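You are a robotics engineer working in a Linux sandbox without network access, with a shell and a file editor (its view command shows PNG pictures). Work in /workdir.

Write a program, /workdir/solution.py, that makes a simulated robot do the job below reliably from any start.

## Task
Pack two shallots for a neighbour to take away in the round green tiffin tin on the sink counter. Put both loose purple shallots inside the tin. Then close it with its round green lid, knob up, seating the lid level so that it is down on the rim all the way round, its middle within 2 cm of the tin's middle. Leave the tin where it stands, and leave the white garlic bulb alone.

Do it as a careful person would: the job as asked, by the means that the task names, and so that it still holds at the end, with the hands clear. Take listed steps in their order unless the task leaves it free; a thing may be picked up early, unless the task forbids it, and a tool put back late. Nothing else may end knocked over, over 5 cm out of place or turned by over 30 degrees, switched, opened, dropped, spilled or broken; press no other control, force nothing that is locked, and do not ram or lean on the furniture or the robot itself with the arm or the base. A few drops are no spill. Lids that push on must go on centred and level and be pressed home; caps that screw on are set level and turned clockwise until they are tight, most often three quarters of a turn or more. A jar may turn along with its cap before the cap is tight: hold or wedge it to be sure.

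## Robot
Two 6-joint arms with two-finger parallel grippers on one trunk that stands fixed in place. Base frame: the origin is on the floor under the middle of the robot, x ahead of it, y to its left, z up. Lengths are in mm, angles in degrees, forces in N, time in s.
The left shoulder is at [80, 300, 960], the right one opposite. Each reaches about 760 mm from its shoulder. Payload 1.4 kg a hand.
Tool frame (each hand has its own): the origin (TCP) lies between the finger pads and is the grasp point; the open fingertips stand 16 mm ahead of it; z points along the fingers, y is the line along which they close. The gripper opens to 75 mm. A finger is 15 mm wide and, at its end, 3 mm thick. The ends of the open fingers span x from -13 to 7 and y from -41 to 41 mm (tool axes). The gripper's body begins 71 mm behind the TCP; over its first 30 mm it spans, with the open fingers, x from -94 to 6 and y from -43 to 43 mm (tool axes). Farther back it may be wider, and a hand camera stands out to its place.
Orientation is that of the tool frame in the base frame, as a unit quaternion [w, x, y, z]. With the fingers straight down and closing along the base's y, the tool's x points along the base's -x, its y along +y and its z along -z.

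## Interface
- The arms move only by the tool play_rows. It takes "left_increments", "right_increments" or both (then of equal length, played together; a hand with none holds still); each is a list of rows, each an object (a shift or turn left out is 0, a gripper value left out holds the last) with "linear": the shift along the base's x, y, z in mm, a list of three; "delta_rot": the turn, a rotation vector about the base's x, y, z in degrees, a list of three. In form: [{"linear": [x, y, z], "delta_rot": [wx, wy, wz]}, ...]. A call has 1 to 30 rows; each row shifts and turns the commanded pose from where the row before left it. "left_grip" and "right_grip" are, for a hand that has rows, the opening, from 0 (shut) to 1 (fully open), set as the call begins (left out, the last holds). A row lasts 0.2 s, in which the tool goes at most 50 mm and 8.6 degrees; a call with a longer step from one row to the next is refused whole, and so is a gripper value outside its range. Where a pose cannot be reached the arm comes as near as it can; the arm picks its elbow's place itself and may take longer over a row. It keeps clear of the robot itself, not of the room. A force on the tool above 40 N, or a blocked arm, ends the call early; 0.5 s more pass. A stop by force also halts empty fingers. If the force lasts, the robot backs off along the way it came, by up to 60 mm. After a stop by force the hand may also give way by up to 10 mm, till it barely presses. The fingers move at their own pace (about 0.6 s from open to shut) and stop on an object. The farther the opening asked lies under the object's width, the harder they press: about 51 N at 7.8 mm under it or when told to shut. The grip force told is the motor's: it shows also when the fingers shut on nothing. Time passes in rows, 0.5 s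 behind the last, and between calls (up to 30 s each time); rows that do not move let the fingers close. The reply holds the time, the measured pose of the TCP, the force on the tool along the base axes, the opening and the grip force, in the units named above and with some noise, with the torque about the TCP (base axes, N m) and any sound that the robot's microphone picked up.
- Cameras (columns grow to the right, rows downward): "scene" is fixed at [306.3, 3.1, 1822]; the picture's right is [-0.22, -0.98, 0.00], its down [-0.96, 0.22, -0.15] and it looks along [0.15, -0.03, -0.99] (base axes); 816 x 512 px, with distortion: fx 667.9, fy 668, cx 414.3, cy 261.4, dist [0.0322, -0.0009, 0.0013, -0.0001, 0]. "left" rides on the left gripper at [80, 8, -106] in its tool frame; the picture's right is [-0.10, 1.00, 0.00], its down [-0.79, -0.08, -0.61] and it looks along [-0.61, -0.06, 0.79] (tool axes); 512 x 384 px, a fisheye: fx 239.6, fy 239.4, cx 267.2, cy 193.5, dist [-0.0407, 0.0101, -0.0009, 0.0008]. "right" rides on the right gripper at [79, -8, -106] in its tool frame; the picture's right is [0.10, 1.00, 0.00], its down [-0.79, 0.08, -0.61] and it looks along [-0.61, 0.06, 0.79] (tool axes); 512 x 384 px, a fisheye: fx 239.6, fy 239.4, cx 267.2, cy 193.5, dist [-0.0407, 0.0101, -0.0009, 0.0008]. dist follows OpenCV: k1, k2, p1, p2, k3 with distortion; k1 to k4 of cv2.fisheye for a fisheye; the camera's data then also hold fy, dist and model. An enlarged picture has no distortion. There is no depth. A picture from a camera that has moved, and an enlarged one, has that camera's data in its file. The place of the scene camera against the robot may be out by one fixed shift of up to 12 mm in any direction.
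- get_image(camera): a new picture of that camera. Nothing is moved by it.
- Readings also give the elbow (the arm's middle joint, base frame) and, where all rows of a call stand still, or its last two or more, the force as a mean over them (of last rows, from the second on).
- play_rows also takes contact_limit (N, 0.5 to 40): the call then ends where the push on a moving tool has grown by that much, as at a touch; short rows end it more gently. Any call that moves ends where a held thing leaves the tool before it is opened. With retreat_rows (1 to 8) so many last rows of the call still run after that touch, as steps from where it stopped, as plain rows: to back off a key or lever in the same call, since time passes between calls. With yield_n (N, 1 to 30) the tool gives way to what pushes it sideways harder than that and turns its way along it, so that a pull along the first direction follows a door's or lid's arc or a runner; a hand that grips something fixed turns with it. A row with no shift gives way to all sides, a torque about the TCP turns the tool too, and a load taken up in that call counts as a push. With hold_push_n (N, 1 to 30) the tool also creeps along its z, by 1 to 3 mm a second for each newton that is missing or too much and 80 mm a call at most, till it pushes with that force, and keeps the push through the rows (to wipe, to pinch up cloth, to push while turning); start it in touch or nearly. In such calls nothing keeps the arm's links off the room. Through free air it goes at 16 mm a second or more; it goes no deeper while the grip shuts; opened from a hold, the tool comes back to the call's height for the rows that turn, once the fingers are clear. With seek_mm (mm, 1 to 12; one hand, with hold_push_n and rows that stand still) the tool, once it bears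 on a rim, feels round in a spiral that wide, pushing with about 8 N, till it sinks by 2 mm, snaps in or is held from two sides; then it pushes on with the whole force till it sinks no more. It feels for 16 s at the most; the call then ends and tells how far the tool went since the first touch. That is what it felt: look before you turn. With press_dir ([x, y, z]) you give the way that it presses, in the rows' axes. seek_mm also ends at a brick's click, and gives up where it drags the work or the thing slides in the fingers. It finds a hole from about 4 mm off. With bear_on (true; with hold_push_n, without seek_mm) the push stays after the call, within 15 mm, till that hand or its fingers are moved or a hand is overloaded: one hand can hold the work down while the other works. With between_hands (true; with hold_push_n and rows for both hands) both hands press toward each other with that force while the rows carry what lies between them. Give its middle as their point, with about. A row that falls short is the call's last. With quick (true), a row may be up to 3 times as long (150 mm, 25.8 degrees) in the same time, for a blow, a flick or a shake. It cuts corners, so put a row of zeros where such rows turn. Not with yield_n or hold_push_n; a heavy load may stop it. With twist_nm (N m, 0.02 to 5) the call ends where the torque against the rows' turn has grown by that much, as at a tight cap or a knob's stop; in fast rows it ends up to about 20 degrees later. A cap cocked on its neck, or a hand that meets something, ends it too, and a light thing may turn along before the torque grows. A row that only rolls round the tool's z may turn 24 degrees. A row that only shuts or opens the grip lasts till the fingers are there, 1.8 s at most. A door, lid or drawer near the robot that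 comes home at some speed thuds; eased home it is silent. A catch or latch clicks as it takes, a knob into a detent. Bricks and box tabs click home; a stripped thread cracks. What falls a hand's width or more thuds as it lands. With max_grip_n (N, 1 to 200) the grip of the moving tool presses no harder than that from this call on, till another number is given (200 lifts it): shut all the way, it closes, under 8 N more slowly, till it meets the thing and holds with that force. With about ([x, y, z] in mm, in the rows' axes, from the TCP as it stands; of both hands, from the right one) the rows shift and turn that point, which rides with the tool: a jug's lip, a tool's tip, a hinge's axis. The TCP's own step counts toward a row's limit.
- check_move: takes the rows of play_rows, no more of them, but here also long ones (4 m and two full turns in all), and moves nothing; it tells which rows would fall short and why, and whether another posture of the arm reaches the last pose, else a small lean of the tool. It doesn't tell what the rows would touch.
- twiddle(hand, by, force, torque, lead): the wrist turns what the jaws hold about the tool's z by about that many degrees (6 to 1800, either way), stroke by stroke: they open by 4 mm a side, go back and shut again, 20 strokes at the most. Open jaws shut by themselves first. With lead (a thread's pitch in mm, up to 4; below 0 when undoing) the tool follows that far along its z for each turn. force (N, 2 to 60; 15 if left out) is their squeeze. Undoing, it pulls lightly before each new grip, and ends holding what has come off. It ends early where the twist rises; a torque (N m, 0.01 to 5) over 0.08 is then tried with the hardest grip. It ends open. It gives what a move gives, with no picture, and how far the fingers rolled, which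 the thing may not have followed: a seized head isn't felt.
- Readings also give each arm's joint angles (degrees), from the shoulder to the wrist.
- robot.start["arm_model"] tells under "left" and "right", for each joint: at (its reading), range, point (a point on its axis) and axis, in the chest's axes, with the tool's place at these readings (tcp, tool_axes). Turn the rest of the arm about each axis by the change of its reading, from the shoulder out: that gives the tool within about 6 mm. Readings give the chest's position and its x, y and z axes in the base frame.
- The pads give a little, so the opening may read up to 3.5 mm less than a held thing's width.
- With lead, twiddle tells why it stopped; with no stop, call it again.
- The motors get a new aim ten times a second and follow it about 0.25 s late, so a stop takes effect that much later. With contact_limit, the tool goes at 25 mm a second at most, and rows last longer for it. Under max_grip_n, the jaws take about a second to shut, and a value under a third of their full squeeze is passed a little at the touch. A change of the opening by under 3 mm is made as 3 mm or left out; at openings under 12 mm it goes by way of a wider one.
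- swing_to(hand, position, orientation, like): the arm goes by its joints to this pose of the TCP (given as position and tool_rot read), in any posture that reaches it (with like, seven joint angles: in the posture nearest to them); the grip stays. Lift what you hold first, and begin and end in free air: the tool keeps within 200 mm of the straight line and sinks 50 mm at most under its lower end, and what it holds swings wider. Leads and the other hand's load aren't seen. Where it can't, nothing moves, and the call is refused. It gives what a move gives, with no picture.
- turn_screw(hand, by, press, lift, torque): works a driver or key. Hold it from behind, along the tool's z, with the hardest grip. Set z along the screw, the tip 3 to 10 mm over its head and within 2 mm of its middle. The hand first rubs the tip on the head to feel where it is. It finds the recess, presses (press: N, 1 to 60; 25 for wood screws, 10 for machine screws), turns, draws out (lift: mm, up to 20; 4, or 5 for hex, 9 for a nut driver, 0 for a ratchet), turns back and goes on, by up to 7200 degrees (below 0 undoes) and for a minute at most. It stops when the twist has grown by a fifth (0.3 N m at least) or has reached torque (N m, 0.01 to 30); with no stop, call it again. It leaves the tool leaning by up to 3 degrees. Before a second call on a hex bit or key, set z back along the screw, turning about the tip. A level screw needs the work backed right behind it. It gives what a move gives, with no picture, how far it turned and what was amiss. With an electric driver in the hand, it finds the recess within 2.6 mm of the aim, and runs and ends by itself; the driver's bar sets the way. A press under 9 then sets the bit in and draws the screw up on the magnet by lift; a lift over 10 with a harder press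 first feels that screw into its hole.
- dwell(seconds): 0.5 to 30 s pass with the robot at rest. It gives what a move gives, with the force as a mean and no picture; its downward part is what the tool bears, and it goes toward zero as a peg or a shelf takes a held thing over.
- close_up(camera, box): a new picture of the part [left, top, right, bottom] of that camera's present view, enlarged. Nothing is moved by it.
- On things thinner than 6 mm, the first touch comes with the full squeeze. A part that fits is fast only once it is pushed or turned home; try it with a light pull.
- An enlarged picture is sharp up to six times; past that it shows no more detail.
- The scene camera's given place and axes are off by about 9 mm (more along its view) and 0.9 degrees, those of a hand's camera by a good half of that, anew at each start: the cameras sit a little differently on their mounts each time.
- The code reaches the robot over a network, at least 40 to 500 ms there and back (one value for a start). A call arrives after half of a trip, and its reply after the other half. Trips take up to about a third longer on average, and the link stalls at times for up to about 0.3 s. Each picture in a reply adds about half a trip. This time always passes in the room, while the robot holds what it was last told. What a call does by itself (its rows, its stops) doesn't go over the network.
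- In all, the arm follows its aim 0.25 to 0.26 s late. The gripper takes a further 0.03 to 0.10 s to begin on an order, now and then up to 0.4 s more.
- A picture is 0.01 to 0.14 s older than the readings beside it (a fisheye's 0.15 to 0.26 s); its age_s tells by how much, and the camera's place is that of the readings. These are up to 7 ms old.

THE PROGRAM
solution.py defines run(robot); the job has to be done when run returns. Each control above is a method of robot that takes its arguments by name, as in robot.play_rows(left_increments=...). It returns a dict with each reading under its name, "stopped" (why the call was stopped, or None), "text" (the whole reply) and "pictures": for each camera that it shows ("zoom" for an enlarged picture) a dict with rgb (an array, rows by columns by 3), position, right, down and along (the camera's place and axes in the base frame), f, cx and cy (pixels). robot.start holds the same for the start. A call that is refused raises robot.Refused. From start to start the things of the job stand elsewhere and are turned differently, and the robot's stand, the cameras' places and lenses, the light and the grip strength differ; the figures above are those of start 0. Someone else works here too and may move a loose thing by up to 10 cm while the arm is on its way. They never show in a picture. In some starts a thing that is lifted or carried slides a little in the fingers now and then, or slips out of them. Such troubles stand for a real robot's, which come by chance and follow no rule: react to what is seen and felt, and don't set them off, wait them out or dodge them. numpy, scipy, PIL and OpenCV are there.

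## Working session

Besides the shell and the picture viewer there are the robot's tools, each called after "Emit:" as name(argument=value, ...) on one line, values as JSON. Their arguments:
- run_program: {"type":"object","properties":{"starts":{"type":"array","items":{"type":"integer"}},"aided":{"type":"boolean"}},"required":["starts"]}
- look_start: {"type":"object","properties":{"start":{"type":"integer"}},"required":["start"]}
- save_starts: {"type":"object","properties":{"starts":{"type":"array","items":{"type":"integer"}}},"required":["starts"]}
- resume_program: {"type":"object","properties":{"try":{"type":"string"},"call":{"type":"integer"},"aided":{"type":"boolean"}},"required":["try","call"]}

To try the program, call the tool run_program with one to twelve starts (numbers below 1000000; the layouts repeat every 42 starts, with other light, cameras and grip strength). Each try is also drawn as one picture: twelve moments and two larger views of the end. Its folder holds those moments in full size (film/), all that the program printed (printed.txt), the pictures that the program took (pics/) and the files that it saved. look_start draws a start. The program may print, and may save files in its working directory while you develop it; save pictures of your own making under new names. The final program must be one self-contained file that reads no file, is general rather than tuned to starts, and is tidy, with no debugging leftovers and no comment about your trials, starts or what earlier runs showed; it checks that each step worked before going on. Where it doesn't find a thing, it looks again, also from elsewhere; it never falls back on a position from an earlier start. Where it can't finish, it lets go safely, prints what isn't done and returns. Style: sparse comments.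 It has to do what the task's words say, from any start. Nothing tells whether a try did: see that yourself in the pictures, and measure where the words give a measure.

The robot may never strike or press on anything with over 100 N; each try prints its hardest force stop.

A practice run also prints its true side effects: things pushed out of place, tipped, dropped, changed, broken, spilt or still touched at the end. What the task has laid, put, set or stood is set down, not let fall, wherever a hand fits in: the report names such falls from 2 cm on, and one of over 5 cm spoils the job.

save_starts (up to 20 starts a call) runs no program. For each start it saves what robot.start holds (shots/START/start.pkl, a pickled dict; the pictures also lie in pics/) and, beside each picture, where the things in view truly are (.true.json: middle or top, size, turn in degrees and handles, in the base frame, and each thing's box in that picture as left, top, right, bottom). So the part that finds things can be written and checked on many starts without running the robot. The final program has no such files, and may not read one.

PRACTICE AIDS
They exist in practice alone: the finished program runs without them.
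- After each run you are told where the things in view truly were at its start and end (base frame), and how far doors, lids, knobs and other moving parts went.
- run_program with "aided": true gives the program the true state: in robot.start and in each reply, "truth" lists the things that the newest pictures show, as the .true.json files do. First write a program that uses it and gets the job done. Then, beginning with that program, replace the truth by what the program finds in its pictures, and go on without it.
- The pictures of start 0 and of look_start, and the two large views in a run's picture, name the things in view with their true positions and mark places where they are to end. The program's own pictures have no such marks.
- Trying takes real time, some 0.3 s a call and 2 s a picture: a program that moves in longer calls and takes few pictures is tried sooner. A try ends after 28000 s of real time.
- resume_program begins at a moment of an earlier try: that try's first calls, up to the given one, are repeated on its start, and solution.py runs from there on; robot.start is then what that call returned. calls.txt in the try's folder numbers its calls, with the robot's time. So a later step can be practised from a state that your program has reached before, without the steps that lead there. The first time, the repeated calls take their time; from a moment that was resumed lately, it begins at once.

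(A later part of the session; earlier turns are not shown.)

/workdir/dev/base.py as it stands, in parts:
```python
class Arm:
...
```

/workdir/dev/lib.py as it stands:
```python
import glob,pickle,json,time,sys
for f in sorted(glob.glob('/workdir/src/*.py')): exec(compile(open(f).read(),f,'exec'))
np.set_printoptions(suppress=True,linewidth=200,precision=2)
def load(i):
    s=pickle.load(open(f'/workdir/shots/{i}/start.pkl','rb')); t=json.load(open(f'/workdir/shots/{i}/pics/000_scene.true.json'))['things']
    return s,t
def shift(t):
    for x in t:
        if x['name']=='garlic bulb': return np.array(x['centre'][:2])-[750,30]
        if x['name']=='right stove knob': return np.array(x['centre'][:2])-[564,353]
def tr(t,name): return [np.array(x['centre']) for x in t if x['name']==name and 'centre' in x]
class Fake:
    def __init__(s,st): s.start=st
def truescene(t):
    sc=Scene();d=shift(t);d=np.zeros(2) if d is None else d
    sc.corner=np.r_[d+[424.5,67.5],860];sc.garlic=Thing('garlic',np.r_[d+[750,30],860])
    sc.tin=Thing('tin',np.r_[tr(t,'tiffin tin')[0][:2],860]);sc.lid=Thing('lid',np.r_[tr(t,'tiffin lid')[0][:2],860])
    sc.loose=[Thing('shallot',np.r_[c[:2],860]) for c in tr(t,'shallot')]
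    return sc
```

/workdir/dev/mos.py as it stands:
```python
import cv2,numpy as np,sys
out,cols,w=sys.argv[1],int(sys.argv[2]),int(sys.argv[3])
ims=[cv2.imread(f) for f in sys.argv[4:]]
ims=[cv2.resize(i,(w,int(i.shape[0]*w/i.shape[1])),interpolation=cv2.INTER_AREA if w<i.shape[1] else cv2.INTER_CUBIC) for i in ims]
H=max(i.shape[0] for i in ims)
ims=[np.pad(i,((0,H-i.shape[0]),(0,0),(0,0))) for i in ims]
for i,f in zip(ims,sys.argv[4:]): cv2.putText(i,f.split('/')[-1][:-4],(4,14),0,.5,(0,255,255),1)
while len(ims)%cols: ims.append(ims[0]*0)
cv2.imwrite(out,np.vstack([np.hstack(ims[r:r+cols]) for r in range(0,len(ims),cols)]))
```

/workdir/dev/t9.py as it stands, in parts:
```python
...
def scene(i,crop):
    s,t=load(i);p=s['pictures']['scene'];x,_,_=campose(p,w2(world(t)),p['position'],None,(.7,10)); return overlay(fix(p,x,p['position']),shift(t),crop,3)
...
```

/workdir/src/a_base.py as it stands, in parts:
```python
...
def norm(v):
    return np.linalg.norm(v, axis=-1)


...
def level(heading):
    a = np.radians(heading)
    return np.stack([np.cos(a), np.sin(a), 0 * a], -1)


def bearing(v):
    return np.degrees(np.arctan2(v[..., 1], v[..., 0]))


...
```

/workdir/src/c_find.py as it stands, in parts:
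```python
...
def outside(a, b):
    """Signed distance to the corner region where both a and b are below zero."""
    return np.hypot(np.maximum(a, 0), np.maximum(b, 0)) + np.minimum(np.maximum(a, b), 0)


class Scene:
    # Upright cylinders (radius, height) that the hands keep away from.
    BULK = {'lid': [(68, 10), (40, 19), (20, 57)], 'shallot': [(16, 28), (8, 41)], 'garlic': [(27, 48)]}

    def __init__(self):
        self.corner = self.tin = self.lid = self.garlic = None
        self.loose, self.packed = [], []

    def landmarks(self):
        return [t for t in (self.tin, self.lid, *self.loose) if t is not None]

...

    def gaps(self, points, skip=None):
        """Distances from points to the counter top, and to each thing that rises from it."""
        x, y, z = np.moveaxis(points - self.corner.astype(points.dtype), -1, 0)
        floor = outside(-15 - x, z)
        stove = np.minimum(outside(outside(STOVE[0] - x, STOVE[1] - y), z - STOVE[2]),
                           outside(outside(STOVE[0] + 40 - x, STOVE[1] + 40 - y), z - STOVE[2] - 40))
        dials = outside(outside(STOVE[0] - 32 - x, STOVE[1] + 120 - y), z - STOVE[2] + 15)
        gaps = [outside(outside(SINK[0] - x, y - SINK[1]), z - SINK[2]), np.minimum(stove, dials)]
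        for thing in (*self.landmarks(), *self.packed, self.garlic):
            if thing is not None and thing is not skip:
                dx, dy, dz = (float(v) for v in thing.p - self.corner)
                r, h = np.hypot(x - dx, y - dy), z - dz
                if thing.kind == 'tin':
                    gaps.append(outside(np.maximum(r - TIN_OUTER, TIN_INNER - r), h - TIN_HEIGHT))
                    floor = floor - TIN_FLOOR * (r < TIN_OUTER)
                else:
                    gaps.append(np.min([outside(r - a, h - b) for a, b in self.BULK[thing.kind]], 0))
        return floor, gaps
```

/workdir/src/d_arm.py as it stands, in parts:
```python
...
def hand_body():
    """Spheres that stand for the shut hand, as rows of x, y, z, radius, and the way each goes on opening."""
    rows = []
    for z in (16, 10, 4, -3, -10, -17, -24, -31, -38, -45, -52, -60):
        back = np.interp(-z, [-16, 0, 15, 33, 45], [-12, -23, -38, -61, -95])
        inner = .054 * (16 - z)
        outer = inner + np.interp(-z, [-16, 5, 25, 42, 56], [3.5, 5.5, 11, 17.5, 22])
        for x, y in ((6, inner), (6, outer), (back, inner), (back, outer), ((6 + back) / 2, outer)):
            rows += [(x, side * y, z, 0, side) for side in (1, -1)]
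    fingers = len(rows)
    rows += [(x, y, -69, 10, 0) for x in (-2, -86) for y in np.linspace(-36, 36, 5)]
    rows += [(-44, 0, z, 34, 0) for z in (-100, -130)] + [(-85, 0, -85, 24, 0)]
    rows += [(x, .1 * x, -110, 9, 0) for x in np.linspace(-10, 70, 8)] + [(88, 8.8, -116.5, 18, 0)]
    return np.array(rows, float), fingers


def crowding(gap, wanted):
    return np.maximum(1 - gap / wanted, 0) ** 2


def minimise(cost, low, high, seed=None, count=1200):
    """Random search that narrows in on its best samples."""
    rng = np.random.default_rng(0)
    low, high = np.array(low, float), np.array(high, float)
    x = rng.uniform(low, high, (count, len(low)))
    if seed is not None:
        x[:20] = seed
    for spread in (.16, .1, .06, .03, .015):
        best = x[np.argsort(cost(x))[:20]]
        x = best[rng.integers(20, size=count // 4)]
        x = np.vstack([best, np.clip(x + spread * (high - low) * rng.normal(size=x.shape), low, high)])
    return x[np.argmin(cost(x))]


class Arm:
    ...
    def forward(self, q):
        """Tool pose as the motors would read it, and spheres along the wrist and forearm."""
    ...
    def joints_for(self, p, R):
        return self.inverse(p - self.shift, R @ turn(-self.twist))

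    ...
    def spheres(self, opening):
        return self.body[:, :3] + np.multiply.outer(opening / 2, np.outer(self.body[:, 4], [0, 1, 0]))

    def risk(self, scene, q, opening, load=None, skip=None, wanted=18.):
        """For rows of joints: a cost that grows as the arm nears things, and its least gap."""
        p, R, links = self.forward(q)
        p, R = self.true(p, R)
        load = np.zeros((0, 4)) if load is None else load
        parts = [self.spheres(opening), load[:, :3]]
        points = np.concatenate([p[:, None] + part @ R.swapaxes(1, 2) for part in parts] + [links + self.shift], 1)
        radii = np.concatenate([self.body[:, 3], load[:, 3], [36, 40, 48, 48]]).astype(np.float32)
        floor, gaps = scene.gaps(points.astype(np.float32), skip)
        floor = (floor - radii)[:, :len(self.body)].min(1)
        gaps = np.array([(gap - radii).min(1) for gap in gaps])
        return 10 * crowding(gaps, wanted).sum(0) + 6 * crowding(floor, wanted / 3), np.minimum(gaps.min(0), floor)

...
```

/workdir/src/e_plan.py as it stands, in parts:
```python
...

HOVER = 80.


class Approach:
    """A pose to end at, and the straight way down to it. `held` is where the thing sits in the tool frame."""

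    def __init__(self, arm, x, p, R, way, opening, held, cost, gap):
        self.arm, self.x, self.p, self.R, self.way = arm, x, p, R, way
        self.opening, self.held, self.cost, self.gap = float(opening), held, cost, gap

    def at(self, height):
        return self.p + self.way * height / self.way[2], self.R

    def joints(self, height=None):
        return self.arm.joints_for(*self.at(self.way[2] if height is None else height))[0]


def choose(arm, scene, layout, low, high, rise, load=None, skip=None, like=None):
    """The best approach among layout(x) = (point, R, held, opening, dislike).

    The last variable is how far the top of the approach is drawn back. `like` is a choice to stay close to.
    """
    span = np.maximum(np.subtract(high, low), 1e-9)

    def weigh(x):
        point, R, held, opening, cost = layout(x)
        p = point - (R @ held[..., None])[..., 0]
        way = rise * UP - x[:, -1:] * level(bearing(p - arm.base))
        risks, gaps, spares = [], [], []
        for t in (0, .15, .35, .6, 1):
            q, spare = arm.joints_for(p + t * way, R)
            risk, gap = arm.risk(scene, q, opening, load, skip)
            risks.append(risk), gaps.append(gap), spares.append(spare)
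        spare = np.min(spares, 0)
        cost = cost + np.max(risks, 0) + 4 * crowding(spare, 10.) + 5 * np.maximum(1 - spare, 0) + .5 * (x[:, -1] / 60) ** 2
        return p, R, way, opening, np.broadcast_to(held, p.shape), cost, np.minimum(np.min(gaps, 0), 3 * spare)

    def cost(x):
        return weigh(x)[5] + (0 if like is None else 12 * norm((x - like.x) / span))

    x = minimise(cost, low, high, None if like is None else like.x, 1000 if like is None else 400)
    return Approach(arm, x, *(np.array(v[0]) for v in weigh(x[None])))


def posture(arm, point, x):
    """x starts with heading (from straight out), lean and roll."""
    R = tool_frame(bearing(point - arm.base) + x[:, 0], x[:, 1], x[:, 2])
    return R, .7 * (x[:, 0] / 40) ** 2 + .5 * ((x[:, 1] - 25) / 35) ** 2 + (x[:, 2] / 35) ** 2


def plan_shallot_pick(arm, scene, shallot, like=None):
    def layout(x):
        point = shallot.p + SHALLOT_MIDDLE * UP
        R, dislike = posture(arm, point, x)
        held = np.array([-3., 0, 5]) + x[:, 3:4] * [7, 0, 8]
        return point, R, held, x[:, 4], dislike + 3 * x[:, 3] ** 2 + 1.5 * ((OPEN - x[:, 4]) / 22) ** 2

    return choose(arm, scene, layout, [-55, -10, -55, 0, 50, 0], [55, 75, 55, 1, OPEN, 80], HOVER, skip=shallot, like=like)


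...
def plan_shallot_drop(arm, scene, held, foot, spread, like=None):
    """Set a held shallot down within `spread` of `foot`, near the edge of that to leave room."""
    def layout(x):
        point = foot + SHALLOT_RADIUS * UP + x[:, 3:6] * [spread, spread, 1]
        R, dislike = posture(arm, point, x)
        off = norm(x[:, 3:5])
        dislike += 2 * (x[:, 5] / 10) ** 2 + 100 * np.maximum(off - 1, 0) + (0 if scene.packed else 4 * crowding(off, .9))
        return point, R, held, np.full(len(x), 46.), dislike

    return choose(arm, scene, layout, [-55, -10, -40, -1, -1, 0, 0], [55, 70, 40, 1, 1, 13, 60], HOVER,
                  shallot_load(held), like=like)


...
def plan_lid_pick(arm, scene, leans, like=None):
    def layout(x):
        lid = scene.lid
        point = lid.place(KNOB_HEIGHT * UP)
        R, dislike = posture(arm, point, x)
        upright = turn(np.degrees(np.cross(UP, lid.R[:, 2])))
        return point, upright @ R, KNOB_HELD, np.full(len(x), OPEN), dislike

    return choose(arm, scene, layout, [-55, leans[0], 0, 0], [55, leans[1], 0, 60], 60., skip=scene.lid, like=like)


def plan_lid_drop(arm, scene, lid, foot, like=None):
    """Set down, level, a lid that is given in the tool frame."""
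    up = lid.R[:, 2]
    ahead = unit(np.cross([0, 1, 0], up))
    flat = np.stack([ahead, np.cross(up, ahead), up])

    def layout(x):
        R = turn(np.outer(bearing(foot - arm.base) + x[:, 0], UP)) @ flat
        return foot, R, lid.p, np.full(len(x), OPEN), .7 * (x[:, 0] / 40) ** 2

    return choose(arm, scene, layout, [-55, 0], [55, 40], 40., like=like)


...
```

```bash
cd /workdir/dev; sed -i 's/\[55, 75, 55, 1, OPEN, 80\]/[55, 62, 55, 1, OPEN, 80]/' ../src/e_plan.py; cat > u7.py <<'E'
from lib import *
s,t=load(0);arms=[Arm(Fake(s),h) for h in('left','right')]
def detail(sc,pl,skip,load=None):
    a=pl.arm;names=['sink','stove']+[t.kind for t in (*sc.landmarks(),*sc.packed,sc.garlic) if t is not skip];o={}
    for h in(0,12,28,48,80):
        p,R,links=a.forward(pl.joints(h));P=np.vstack([p+a.spheres(np.array(pl.opening))@R.T,links]);r=np.r_[a.body[:,3],36,40,48,48]
        f,g=sc.gaps(P,skip)
        for n,x in zip(['floor']+names,[f]+g):
            k=np.argmin(x-r);v=(x-r)[k]
            if v<(5 if n=='floor' else 12) and v<o.get(n,(99,))[0]: o[n]=(round(float(v),1),h,('link',int(k-len(a.body))) if k>=len(a.body) else a.body[k,:3].round().tolist())
    return o,round(float(a.joints_for(*pl.at(0))[1]),1)
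if __name__=='__main__':
  for i in (4,18,17,22,37,8,6,3,1,12,0,33,28):
    s,t=load(i);sc=truescene(t)
    for sh in sc.loose:
        pls=[plan_shallot_pick(a,sc,sh) for a in arms if norm((sh.p-a.base)[:2])<780]
        if min(p.cost for p in pls)<4: continue
        print(i,'shallot',sh.p[:2],'rel corner',(sh.p-sc.corner)[:2],'lid',(sc.lid.p-sh.p)[:2],'tin',(sc.tin.p-sh.p)[:2])
        for pk in pls:
            if pk.cost<60: print('   ',pk.arm.name,round(float(pk.cost),1),pk.x.round(1),*detail(sc,pk,sh))
E
python3 u7.py; python3 mos.py /tmp/a.png 3 620 ../shots/{4,18,37,1,12,33}/pics/000_scene.png
```

```text
4 shallot [678. 167.] rel corner [253.5  99.5] lid [-191.  -27.] tin [-164. -237.]
    left 21.1 [32.4 49.3 35.5  0.9 50.1 44.8] {'floor': (-1.0, 0, [6.0, -4.0, 16.0]), 'stove': (-3.7, 80, [6.0, 4.0, 16.0]), 'lid': (10.4, 12, [88.0, 9.0, -116.0])} 9.3
18 shallot [629. 169.] rel corner [204.5 101.5] lid [-142.  -29.] tin [-139. -169.]
    left 20.1 [-8.  28.5 52.2  1.  50.  15.3] {'floor': (1.5, 0, [6.0, -4.0, 16.0]), 'stove': (0.0, 12, [6.0, 26.0, -60.0])} 25.0
    right 37.8 [ 17.1  62.  -42.3   0.8  50.   56.2] {'floor': (-5.9, 0, [6.0, 4.0, 16.0]), 'lid': (6.9, 0, [6.0, 26.0, -60.0]), 'tin': (8.7, 48, [88.0, -9.0, -116.0])} 0.9
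17 shallot [735.  79.] rel corner [260.5 -38.5] lid [-149.  136.] tin [-162.  -86.]
    left 11.0 [  1.4  56.7 -23.9   1.   55.9  41.6] {'floor': (0.9, 0, [88.0, 9.0, -116.0])} 3.4
22 shallot [694.  -3.] rel corner [269.5 -20.5] lid [-207.   93.] tin [-131.  -57.]
    left 9.1 [-11.5  56.6  18.7   1.   50.9  29.9] {'floor': (4.5, 0, [6.0, -4.0, 16.0]), 'tin': (9.5, 12, [6.0, -26.0, -60.0]), 'stove': (8.1, 80, [88.0, 9.0, -116.0])} 9.2
    right 16.9 [ 1.4 54.8 21.1  0.9 66.  24.4] {'floor': (0.7, 0, [6.0, -4.0, 16.0]), 'tin': (3.8, 0, [-2.0, -18.0, -69.0]), 'garlic': (11.3, 0, [-12.0, -0.0, 16.0])} 4.8
37 shallot [668. 150.] rel corner [243.5  82.5] lid [-159.    5.] tin [-114. -176.]
    left 10.7 [40.4 48.3  5.5  1.  56.4 32.8] {'stove': (7.6, 0, [-75.0, 19.0, -38.0]), 'lid': (10.5, 0, [88.0, 9.0, -116.0])} 6.4
3 shallot [700.  57.] rel corner [225.5 -10.5] lid [-142.   52.] tin [ -63. -126.]
    left 7.9 [-18.1  51.8  20.3   1.   61.7  60.6] {'floor': (2.8, 0, [6.0, -4.0, 16.0])} 6.8
    right 25.5 [ 11.9  62.  -36.2   1.   50.   68.3] {'floor': (-2.2, 0, [6.0, 4.0, 16.0]), 'tin': (-5.1, 48, [88.0, -9.0, -116.0])} 4.7
1 shallot [ 512. -161.] rel corner [  87.5 -228.5] lid [-16. 330.] tin [-29. 120.]
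    left 10.6 [48.5 62.   5.   0.8 57.8 22.5] {'sink': (7.2, 0, [-12.0, -4.0, 16.0]), 'tin': (7.8, 12, [6.0, 22.0, -45.0])} 8.1
    right 8.5 [-11.2  62.    9.9   0.7  52.7  28.9] {'floor': (5.0, 0, [6.0, -4.0, 16.0]), 'sink': (6.5, 0, [-12.0, -4.0, 16.0])} 80.0
12 shallot [ 463. -209.] rel corner [  88.5 -276.5] lid [-17. 375.] tin [-26. 159.]
    left 7.8 [48.1 62.  -6.7  0.7 69.7 28.9] {'sink': (6.0, 0, [-12.0, 4.0, 16.0])} 14.3
    right 6.8 [-13.4  62.   -0.8   0.7  68.2  21.4] {'sink': (6.0, 0, [-12.0, 4.0, 16.0])} 54.1
0 shallot [634.  95.] rel corner [209.5  77.5] lid [-152.    9.] tin [ -73. -205.]
    left 7.7 [44.6 47.   5.4  0.8 51.6 43.8] {'lid': (10.7, 0, [88.0, 9.0, -116.0]), 'stove': (8.8, 80, [-12.0, 4.0, 16.0])} 9.7
    right 6.2 [ 4.2 54.   8.6  0.9 69.3 74.1] {'floor': (4.1, 0, [88.0, -9.0, -116.0])} 3.0
0 shallot [ 508. -247.] rel corner [  83.5 -264.5] lid [-26. 351.] tin [ 53. 137.]
    left 12.3 [ 28.1  62.  -17.8   0.9  50.   52.3] {'floor': (3.9, 0, [6.0, 4.0, 16.0]), 'sink': (4.7, 0, [-12.0, 4.0, 16.0])} 8.2
    right 4.1 [-8.2 62.  -3.6  0.6 59.8 26. ] {'sink': (10.5, 0, [-12.0, -4.0, 16.0])} 70.0
33 shallot [ 545. -118.] rel corner [ 170.5 -185.5] lid [-105.  242.] tin [-109.   86.]
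    left 18.1 [-38.2  53.2 -14.5   1.   53.6  37. ] {'sink': (1.5, 0, [-12.0, -0.0, 16.0]), 'tin': (6.9, 0, [6.0, -24.0, -52.0])} 8.4
    right 6.6 [ 55.   20.9 -12.7   0.7  60.6  30.3] {'sink': (9.4, 0, [6.0, -1.0, -10.0])} 21.9
28 shallot [ 571. -112.] rel corner [ 146.5 -179.5] lid [-85. 270.] tin [-69. 117.]
    left 15.5 [-16.4  45.5  19.2   0.9  50.9  43.7] {'floor': (4.5, 0, [6.0, -4.0, 16.0]), 'sink': (2.0, 0, [-12.0, -4.0, 16.0]), 'tin': (10.0, 0, [-2.0, -18.0, -69.0])} 9.8
    right 4.3 [ 52.1  24.3 -15.6   0.8  67.6  34.6] {} 9.6
```

View /tmp/a.png

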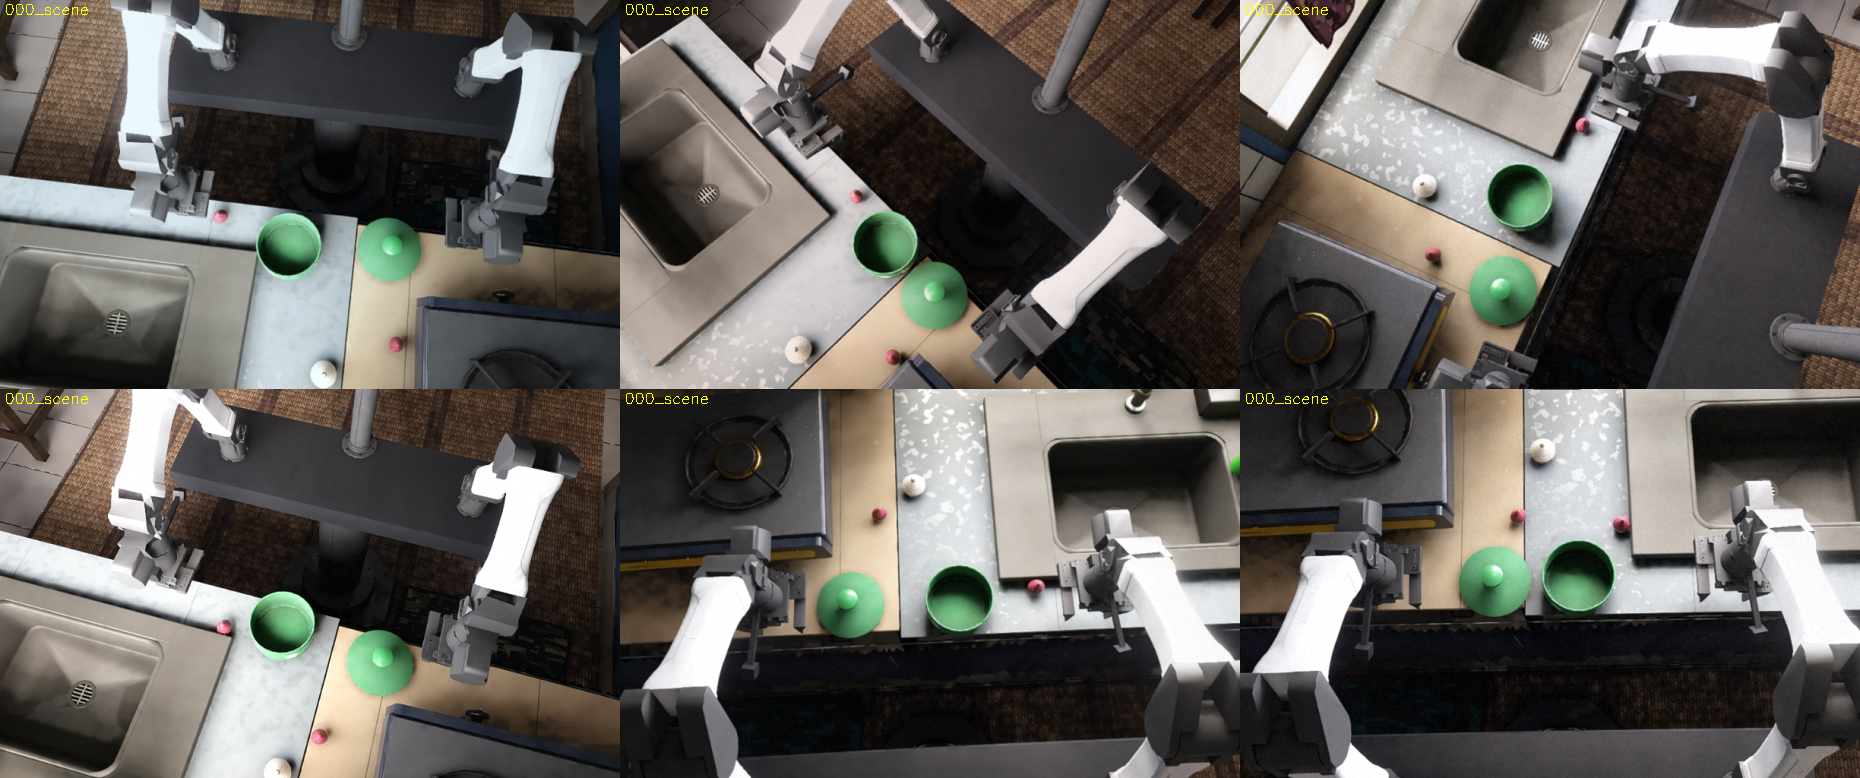

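```bash
cd /workdir/src; python3 - <<'E'
s=open('c_find.py').read()
s=s.replace("""    # Upright cylinders (radius, height) that the hands keep away from.
    BULK = {'lid': [(68, 10), (40, 19), (20, 57)], 'shallot': [(16, 28), (8, 41)], 'garlic': [(27, 48)]}""","""    # Upright cylinders (radius, height, rounding of the top edge) that the hands keep away from.
    BULK = {'lid': [(68, 10, 0), (42, 19, 5), (20, 57, 5)],
            'shallot': [(16, 31, 14), (5, 41, 4)],
            'garlic': [(27, 48, 22)]}""")
s=s.replace("def gaps(self, points, skip=None):","def gaps(self, points, target=None):")
s=s.replace("if thing is not None and thing is not skip:","if thing is not None:")
s=s.replace("""                    gaps.append(np.min([outside(r - a, h - b) for a, b in self.BULK[thing.kind]], 0))""",
"""                    gap = np.min([outside(r - a + c, h - b + c) - c for a, b, c in self.BULK[thing.kind]], 0)
                    gaps.append(gap + (3 if thing is target else 6 if thing in self.packed else 0))""")
open('c_find.py','w').write(s)
s=open('d_arm.py').read()
s=s.replace("skip=None, wanted","target=None, wanted").replace("np.float32), skip)","np.float32), target)")
s=s.replace("((6 + back) / 2, outer)):","((6 + back) / 2, outer if z < 0 else inner)):")
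s=s.replace("(.16, .1, .06, .03, .015)","(.2, .14, .1, .07, .05, .03, .02, .01)")
open('d_arm.py','w').write(s)
s=open('e_plan.py').read()
a=s.index("HOVER = 80.");b=s.index("def posture")
s=s[:a]+'''class Approach:
    """The hand comes from `top` to `near` to `end`, all with turn R. `held` is the thing in the tool frame."""

    def __init__(self, arm, x, end, near, top, R, opening, held, cost, gap):
        self.arm, self.x, self.end, self.near, self.top, self.R = arm, x, end, near, top, R
        self.opening, self.held, self.cost, self.gap = float(opening), held, float(cost), float(gap)

    def start(self):
        return self.arm.joints_for(self.top, self.R)[0]


def choose(arm, scene, layout, low, high, rise, load=None, target=None, like=None):
    """The best approach among layout(x) = (point, R, held, opening, dislike), if possible close to `like`.

    Two more variables draw the top of the approach back and aside.
    """
    low, high = np.append(low, [0, -60]), np.append(high, [80, 60])

    def weigh(x):
        point, R, held, opening, cost = layout(x)
        end = point - (R @ held[..., None])[..., 0]
        heading = bearing(end - arm.base)
        way = rise * UP - x[:, -2:-1] * level(heading)
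        near, top = end + .45 * way, end + way + x[:, -1:] * level(heading + 90)
        risks, gaps, spares = [], [], []
        for p in (end, end + .12 * way, end + .27 * way, near, (near + top) / 2, top):
            q, spare = arm.joints_for(p, R)
            risk, gap = arm.risk(scene, q, opening, load, target)
            risks.append(risk), gaps.append(gap), spares.append(spare)
        spare = np.min(spares, 0)
        cost = cost + (np.max(risks, 0) + .5 * risks[-1] + 4 * crowding(spare, 10.) + 5 * np.maximum(1 - spare, 0)
                       + (norm(x[:, -2:]) / 80) ** 2)
        return end, near, top, R, opening, np.broadcast_to(held, end.shape), cost, np.minimum(np.min(gaps, 0), 3 * spare)

    def total(x):
        return weigh(x)[6] + (0 if like is None else 10 * norm((x - like.x) / np.maximum(high - low, 1)))

    x = minimise(total, low, high, None if like is None else like.x, 1400 if like is None else 400)
    return Approach(arm, x, *(np.array(v[0]) for v in weigh(x[None])))


'''+s[b:]
s=s.replace("dislike + 3 * x[:, 3] ** 2 + 1.5 * ((OPEN - x[:, 4]) / 22) ** 2","dislike + 3 * x[:, 3] ** 2")
s=s.replace("[-55, -10, -55, 0, 50, 0], [55, 62, 55, 1, OPEN, 80], HOVER, skip=shallot","[-60, -10, -70, 0, 46], [60, 62, 70, 1, OPEN], 80., target=shallot")
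s=s.replace("[-55, -10, -40, -1, -1, 0, 0], [55, 70, 40, 1, 1, 13, 60], HOVER,","[-55, -10, -40, -1, -1, 0], [55, 62, 40, 1, 1, 13], 80.,")
s=s.replace("[-55, leans[0], 0, 0], [55, leans[1], 0, 60], 60., skip=scene.lid","[-55, leans[0], 0], [55, leans[1], 0], 70., target=scene.lid")
s=s.replace("[-55, 0], [55, 40], 40.","[-55], [55], 45.")
open('e_plan.py','w').write(s)
E
cd ../dev; python3 - <<'E'
s=open('u7.py').read()
s=s.replace("if t is not skip]","]").replace("for h in(0,12,28,48,80):","for h,pp in enumerate((pl.end,.7*pl.end+.3*pl.near,.4*pl.end+.6*pl.near,pl.near,(pl.near+pl.top)/2,pl.top)):").replace("pl.joints(h)","a.joints_for(pp,pl.R)[0]").replace("a.joints_for(*pl.at(0))","a.joints_for(pl.end,pl.R)")
s=s.replace("        for pk in pls:","        if i in(4,18,37):\n            l=sc.lid;sc.lid=None;pls.append(plan_shallot_pick(arms[0],sc,sh));sc.lid=l\n        for pk in pls:")
open('u7.py','w').write(s)
E
time python3 u7.py
```

```text
4 shallot [678. 167.] rel corner [253.5  99.5] lid [-191.  -27.] tin [-164. -237.]
    left 17.7 [ 29.6  48.9  29.9   1.   46.   30.1 -24.3] {'floor': (2.3, 0, [6.0, -4.0, 16.0]), 'stove': (0.7, 3, [6.0, 24.0, -52.0]), 'shallot': (6.6, 1, [6.0, -0.0, 16.0]), 'lid': (11.5, 1, [88.0, 9.0, -116.0])} 14.3
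    left 10.4 [ 34.   54.   13.    0.9  46.3  10.3 -21.9] {'stove': (5.9, 3, [-12.0, 4.0, 16.0]), 'lid': (-10.5, 0, [88.0, 9.0, -116.0]), 'shallot': (8.4, 1, [6.0, -0.0, 16.0])} 28.7
18 shallot [629. 169.] rel corner [204.5 101.5] lid [-142.  -29.] tin [-139. -169.]
    left 16.8 [  9.1  26.4  62.7   1.   46.   46.8 -27.8] {'floor': (1.9, 0, [6.0, -4.0, 16.0]), 'stove': (5.6, 2, [6.0, 24.0, -52.0]), 'shallot': (6.8, 0, [6.0, -0.0, 16.0])} 8.7
    right 28.2 [ 13.3  62.  -38.2   1.   46.   55.   -8.7] {'floor': (-1.8, 0, [6.0, 4.0, 16.0]), 'lid': (9.0, 0, [6.0, 24.0, -52.0]), 'shallot': (4.5, 0, [6.0, 0.0, 16.0]), 'tin': (-3.6, 3, [88.0, -9.0, -116.0])} 0.9
    left 11.3 [ 34.3  53.9  12.6   0.8  46.    0.  -21. ] {'stove': (4.7, 0, [-44.0, 24.0, -52.0]), 'lid': (-29.0, 1, [88.0, 9.0, -116.0]), 'shallot': (8.8, 0, [6.0, -0.0, 16.0])} 74.0
17 shallot [735.  79.] rel corner [260.5 -38.5] lid [-149.  136.] tin [-162.  -86.]
    left 10.5 [  2.6  56.3 -22.3   1.   58.4  55.5  18.8] {'floor': (1.7, 0, [88.0, 9.0, -116.0])} 1.9
22 shallot [694.  -3.] rel corner [269.5 -20.5] lid [-207.   93.] tin [-131.  -57.]
    left 8.8 [-13.9  56.3  17.3   1.   55.5  28.6 -18.8] {'floor': (4.4, 0, [6.0, -4.0, 16.0]), 'tin': (10.1, 1, [6.0, -26.0, -60.0]), 'garlic': (12.0, 0, [-12.0, 4.0, 16.0]), 'stove': (8.4, 3, [88.0, 9.0, -116.0])} 6.6
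    right 16.4 [ -7.8  55.1 -16.9   1.   63.2  29.5  -1.5] {'floor': (3.7, 0, [88.0, -9.0, -116.0]), 'tin': (5.6, 0, [-2.0, -0.0, -69.0]), 'garlic': (6.0, 0, [-12.0, -4.0, 16.0])} 2.0
37 shallot [668. 150.] rel corner [243.5  82.5] lid [-159.    5.] tin [-114. -176.]
    left 10.6 [ 38.5  47.6  11.5   0.9  63.4  33.1 -17.4] {'stove': (10.5, 0, [-75.0, 19.0, -38.0]), 'lid': (5.9, 1, [88.0, 9.0, -116.0])} 4.9
    left 3.6 [ 35.2  53.8  11.    0.8  59.2  25.9 -10.3] {'floor': (4.6, 0, [6.0, -4.0, 16.0]), 'lid': (-12.7, 0, [88.0, 9.0, -116.0])} 32.5
3 shallot [700.  57.] rel corner [225.5 -10.5] lid [-142.   52.] tin [ -63. -126.]
    left 7.3 [-17.   51.7  21.3   1.   52.4  37.1  -3. ] {'floor': (3.7, 0, [6.0, -4.0, 16.0]), 'shallot': (11.1, 0, [6.0, -0.0, 16.0])} 7.2
    right 26.2 [ 11.3  61.7 -35.2   1.   49.6  23.2   3.2] {'floor': (-1.8, 0, [6.0, 4.0, 16.0]), 'tin': (4.4, 0, [-2.0, -18.0, -69.0]), 'shallot': (6.7, 0, [6.0, 0.0, 16.0])} 3.5
1 shallot [ 512. -161.] rel corner [  87.5 -228.5] lid [-16. 330.] tin [-29. 120.]
    left 9.5 [47.  62.   2.   0.6 48.8  7.8 45.8] {'sink': (6.5, 0, [-12.0, -4.0, 16.0]), 'tin': (11.1, 2, [6.0, 22.0, -45.0]), 'shallot': (10.6, 1, [6.0, -0.0, 16.0])} 14.5
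    right 7.8 [-11.4  62.    9.8   0.7  56.3   9.7   4.2] {'sink': (6.7, 0, [-12.0, -4.0, 16.0])} 80.0
12 shallot [ 463. -209.] rel corner [  88.5 -276.5] lid [-17. 375.] tin [-26. 159.]
    left 7.8 [ 48.6  62.   -6.4   0.7  67.7  42.7 -15. ] {'sink': (6.1, 0, [-12.0, 4.0, 16.0])} 12.7
    right 6.3 [-12.2  62.    1.1   0.6  60.5  12.5  11.7] {'sink': (5.7, 0, [-12.0, 4.0, 16.0])} 53.3
0 shallot [634.  95.] rel corner [209.5  77.5] lid [-152.    9.] tin [ -73. -205.]
    left 6.3 [46.2 48.2  7.4  0.9 57.9 33.8 -5.8] {'lid': (11.1, 0, [88.0, 9.0, -116.0])} 8.1
    right 5.0 [ 0.8 54.3  5.9  1.  60.9 26.5 15.2] {'floor': (4.5, 0, [88.0, -9.0, -116.0])} 4.9
33 shallot [ 545. -118.] rel corner [ 170.5 -185.5] lid [-105.  242.] tin [-109.   86.]
    left 18.2 [-13.   47.5 -13.9   0.9  47.   46.7   4.3] {'sink': (-1.7, 0, [-3.0, -0.0, 16.0]), 'shallot': (9.4, 0, [6.0, 0.0, 16.0]), 'tin': (7.3, 2, [88.0, 9.0, -116.0])} 26.5
    right 6.0 [ 58.6  19.2 -10.1   0.7  56.9  37.7   2.4] {'sink': (9.9, 0, [6.0, 1.0, -10.0]), 'shallot': (11.8, 1, [6.0, -0.0, 16.0])} 14.0
28 shallot [ 571. -112.] rel corner [ 146.5 -179.5] lid [-85. 270.] tin [-69. 117.]
    left 15.0 [-17.3  44.8  20.9   1.   51.9  42.   10.8] {'floor': (4.7, 0, [6.0, -4.0, 16.0]), 'sink': (2.6, 0, [-12.0, -4.0, 16.0]), 'tin': (10.5, 0, [-2.0, -18.0, -69.0]), 'shallot': (11.2, 0, [6.0, -0.0, 16.0])} 7.1
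    right 4.2 [ 52.1  24.6 -16.3   0.7  59.9  39.1 -26.7] {} 11.0
real	0m40.893s
user	0m39.376s
sys	0m1.703s
```

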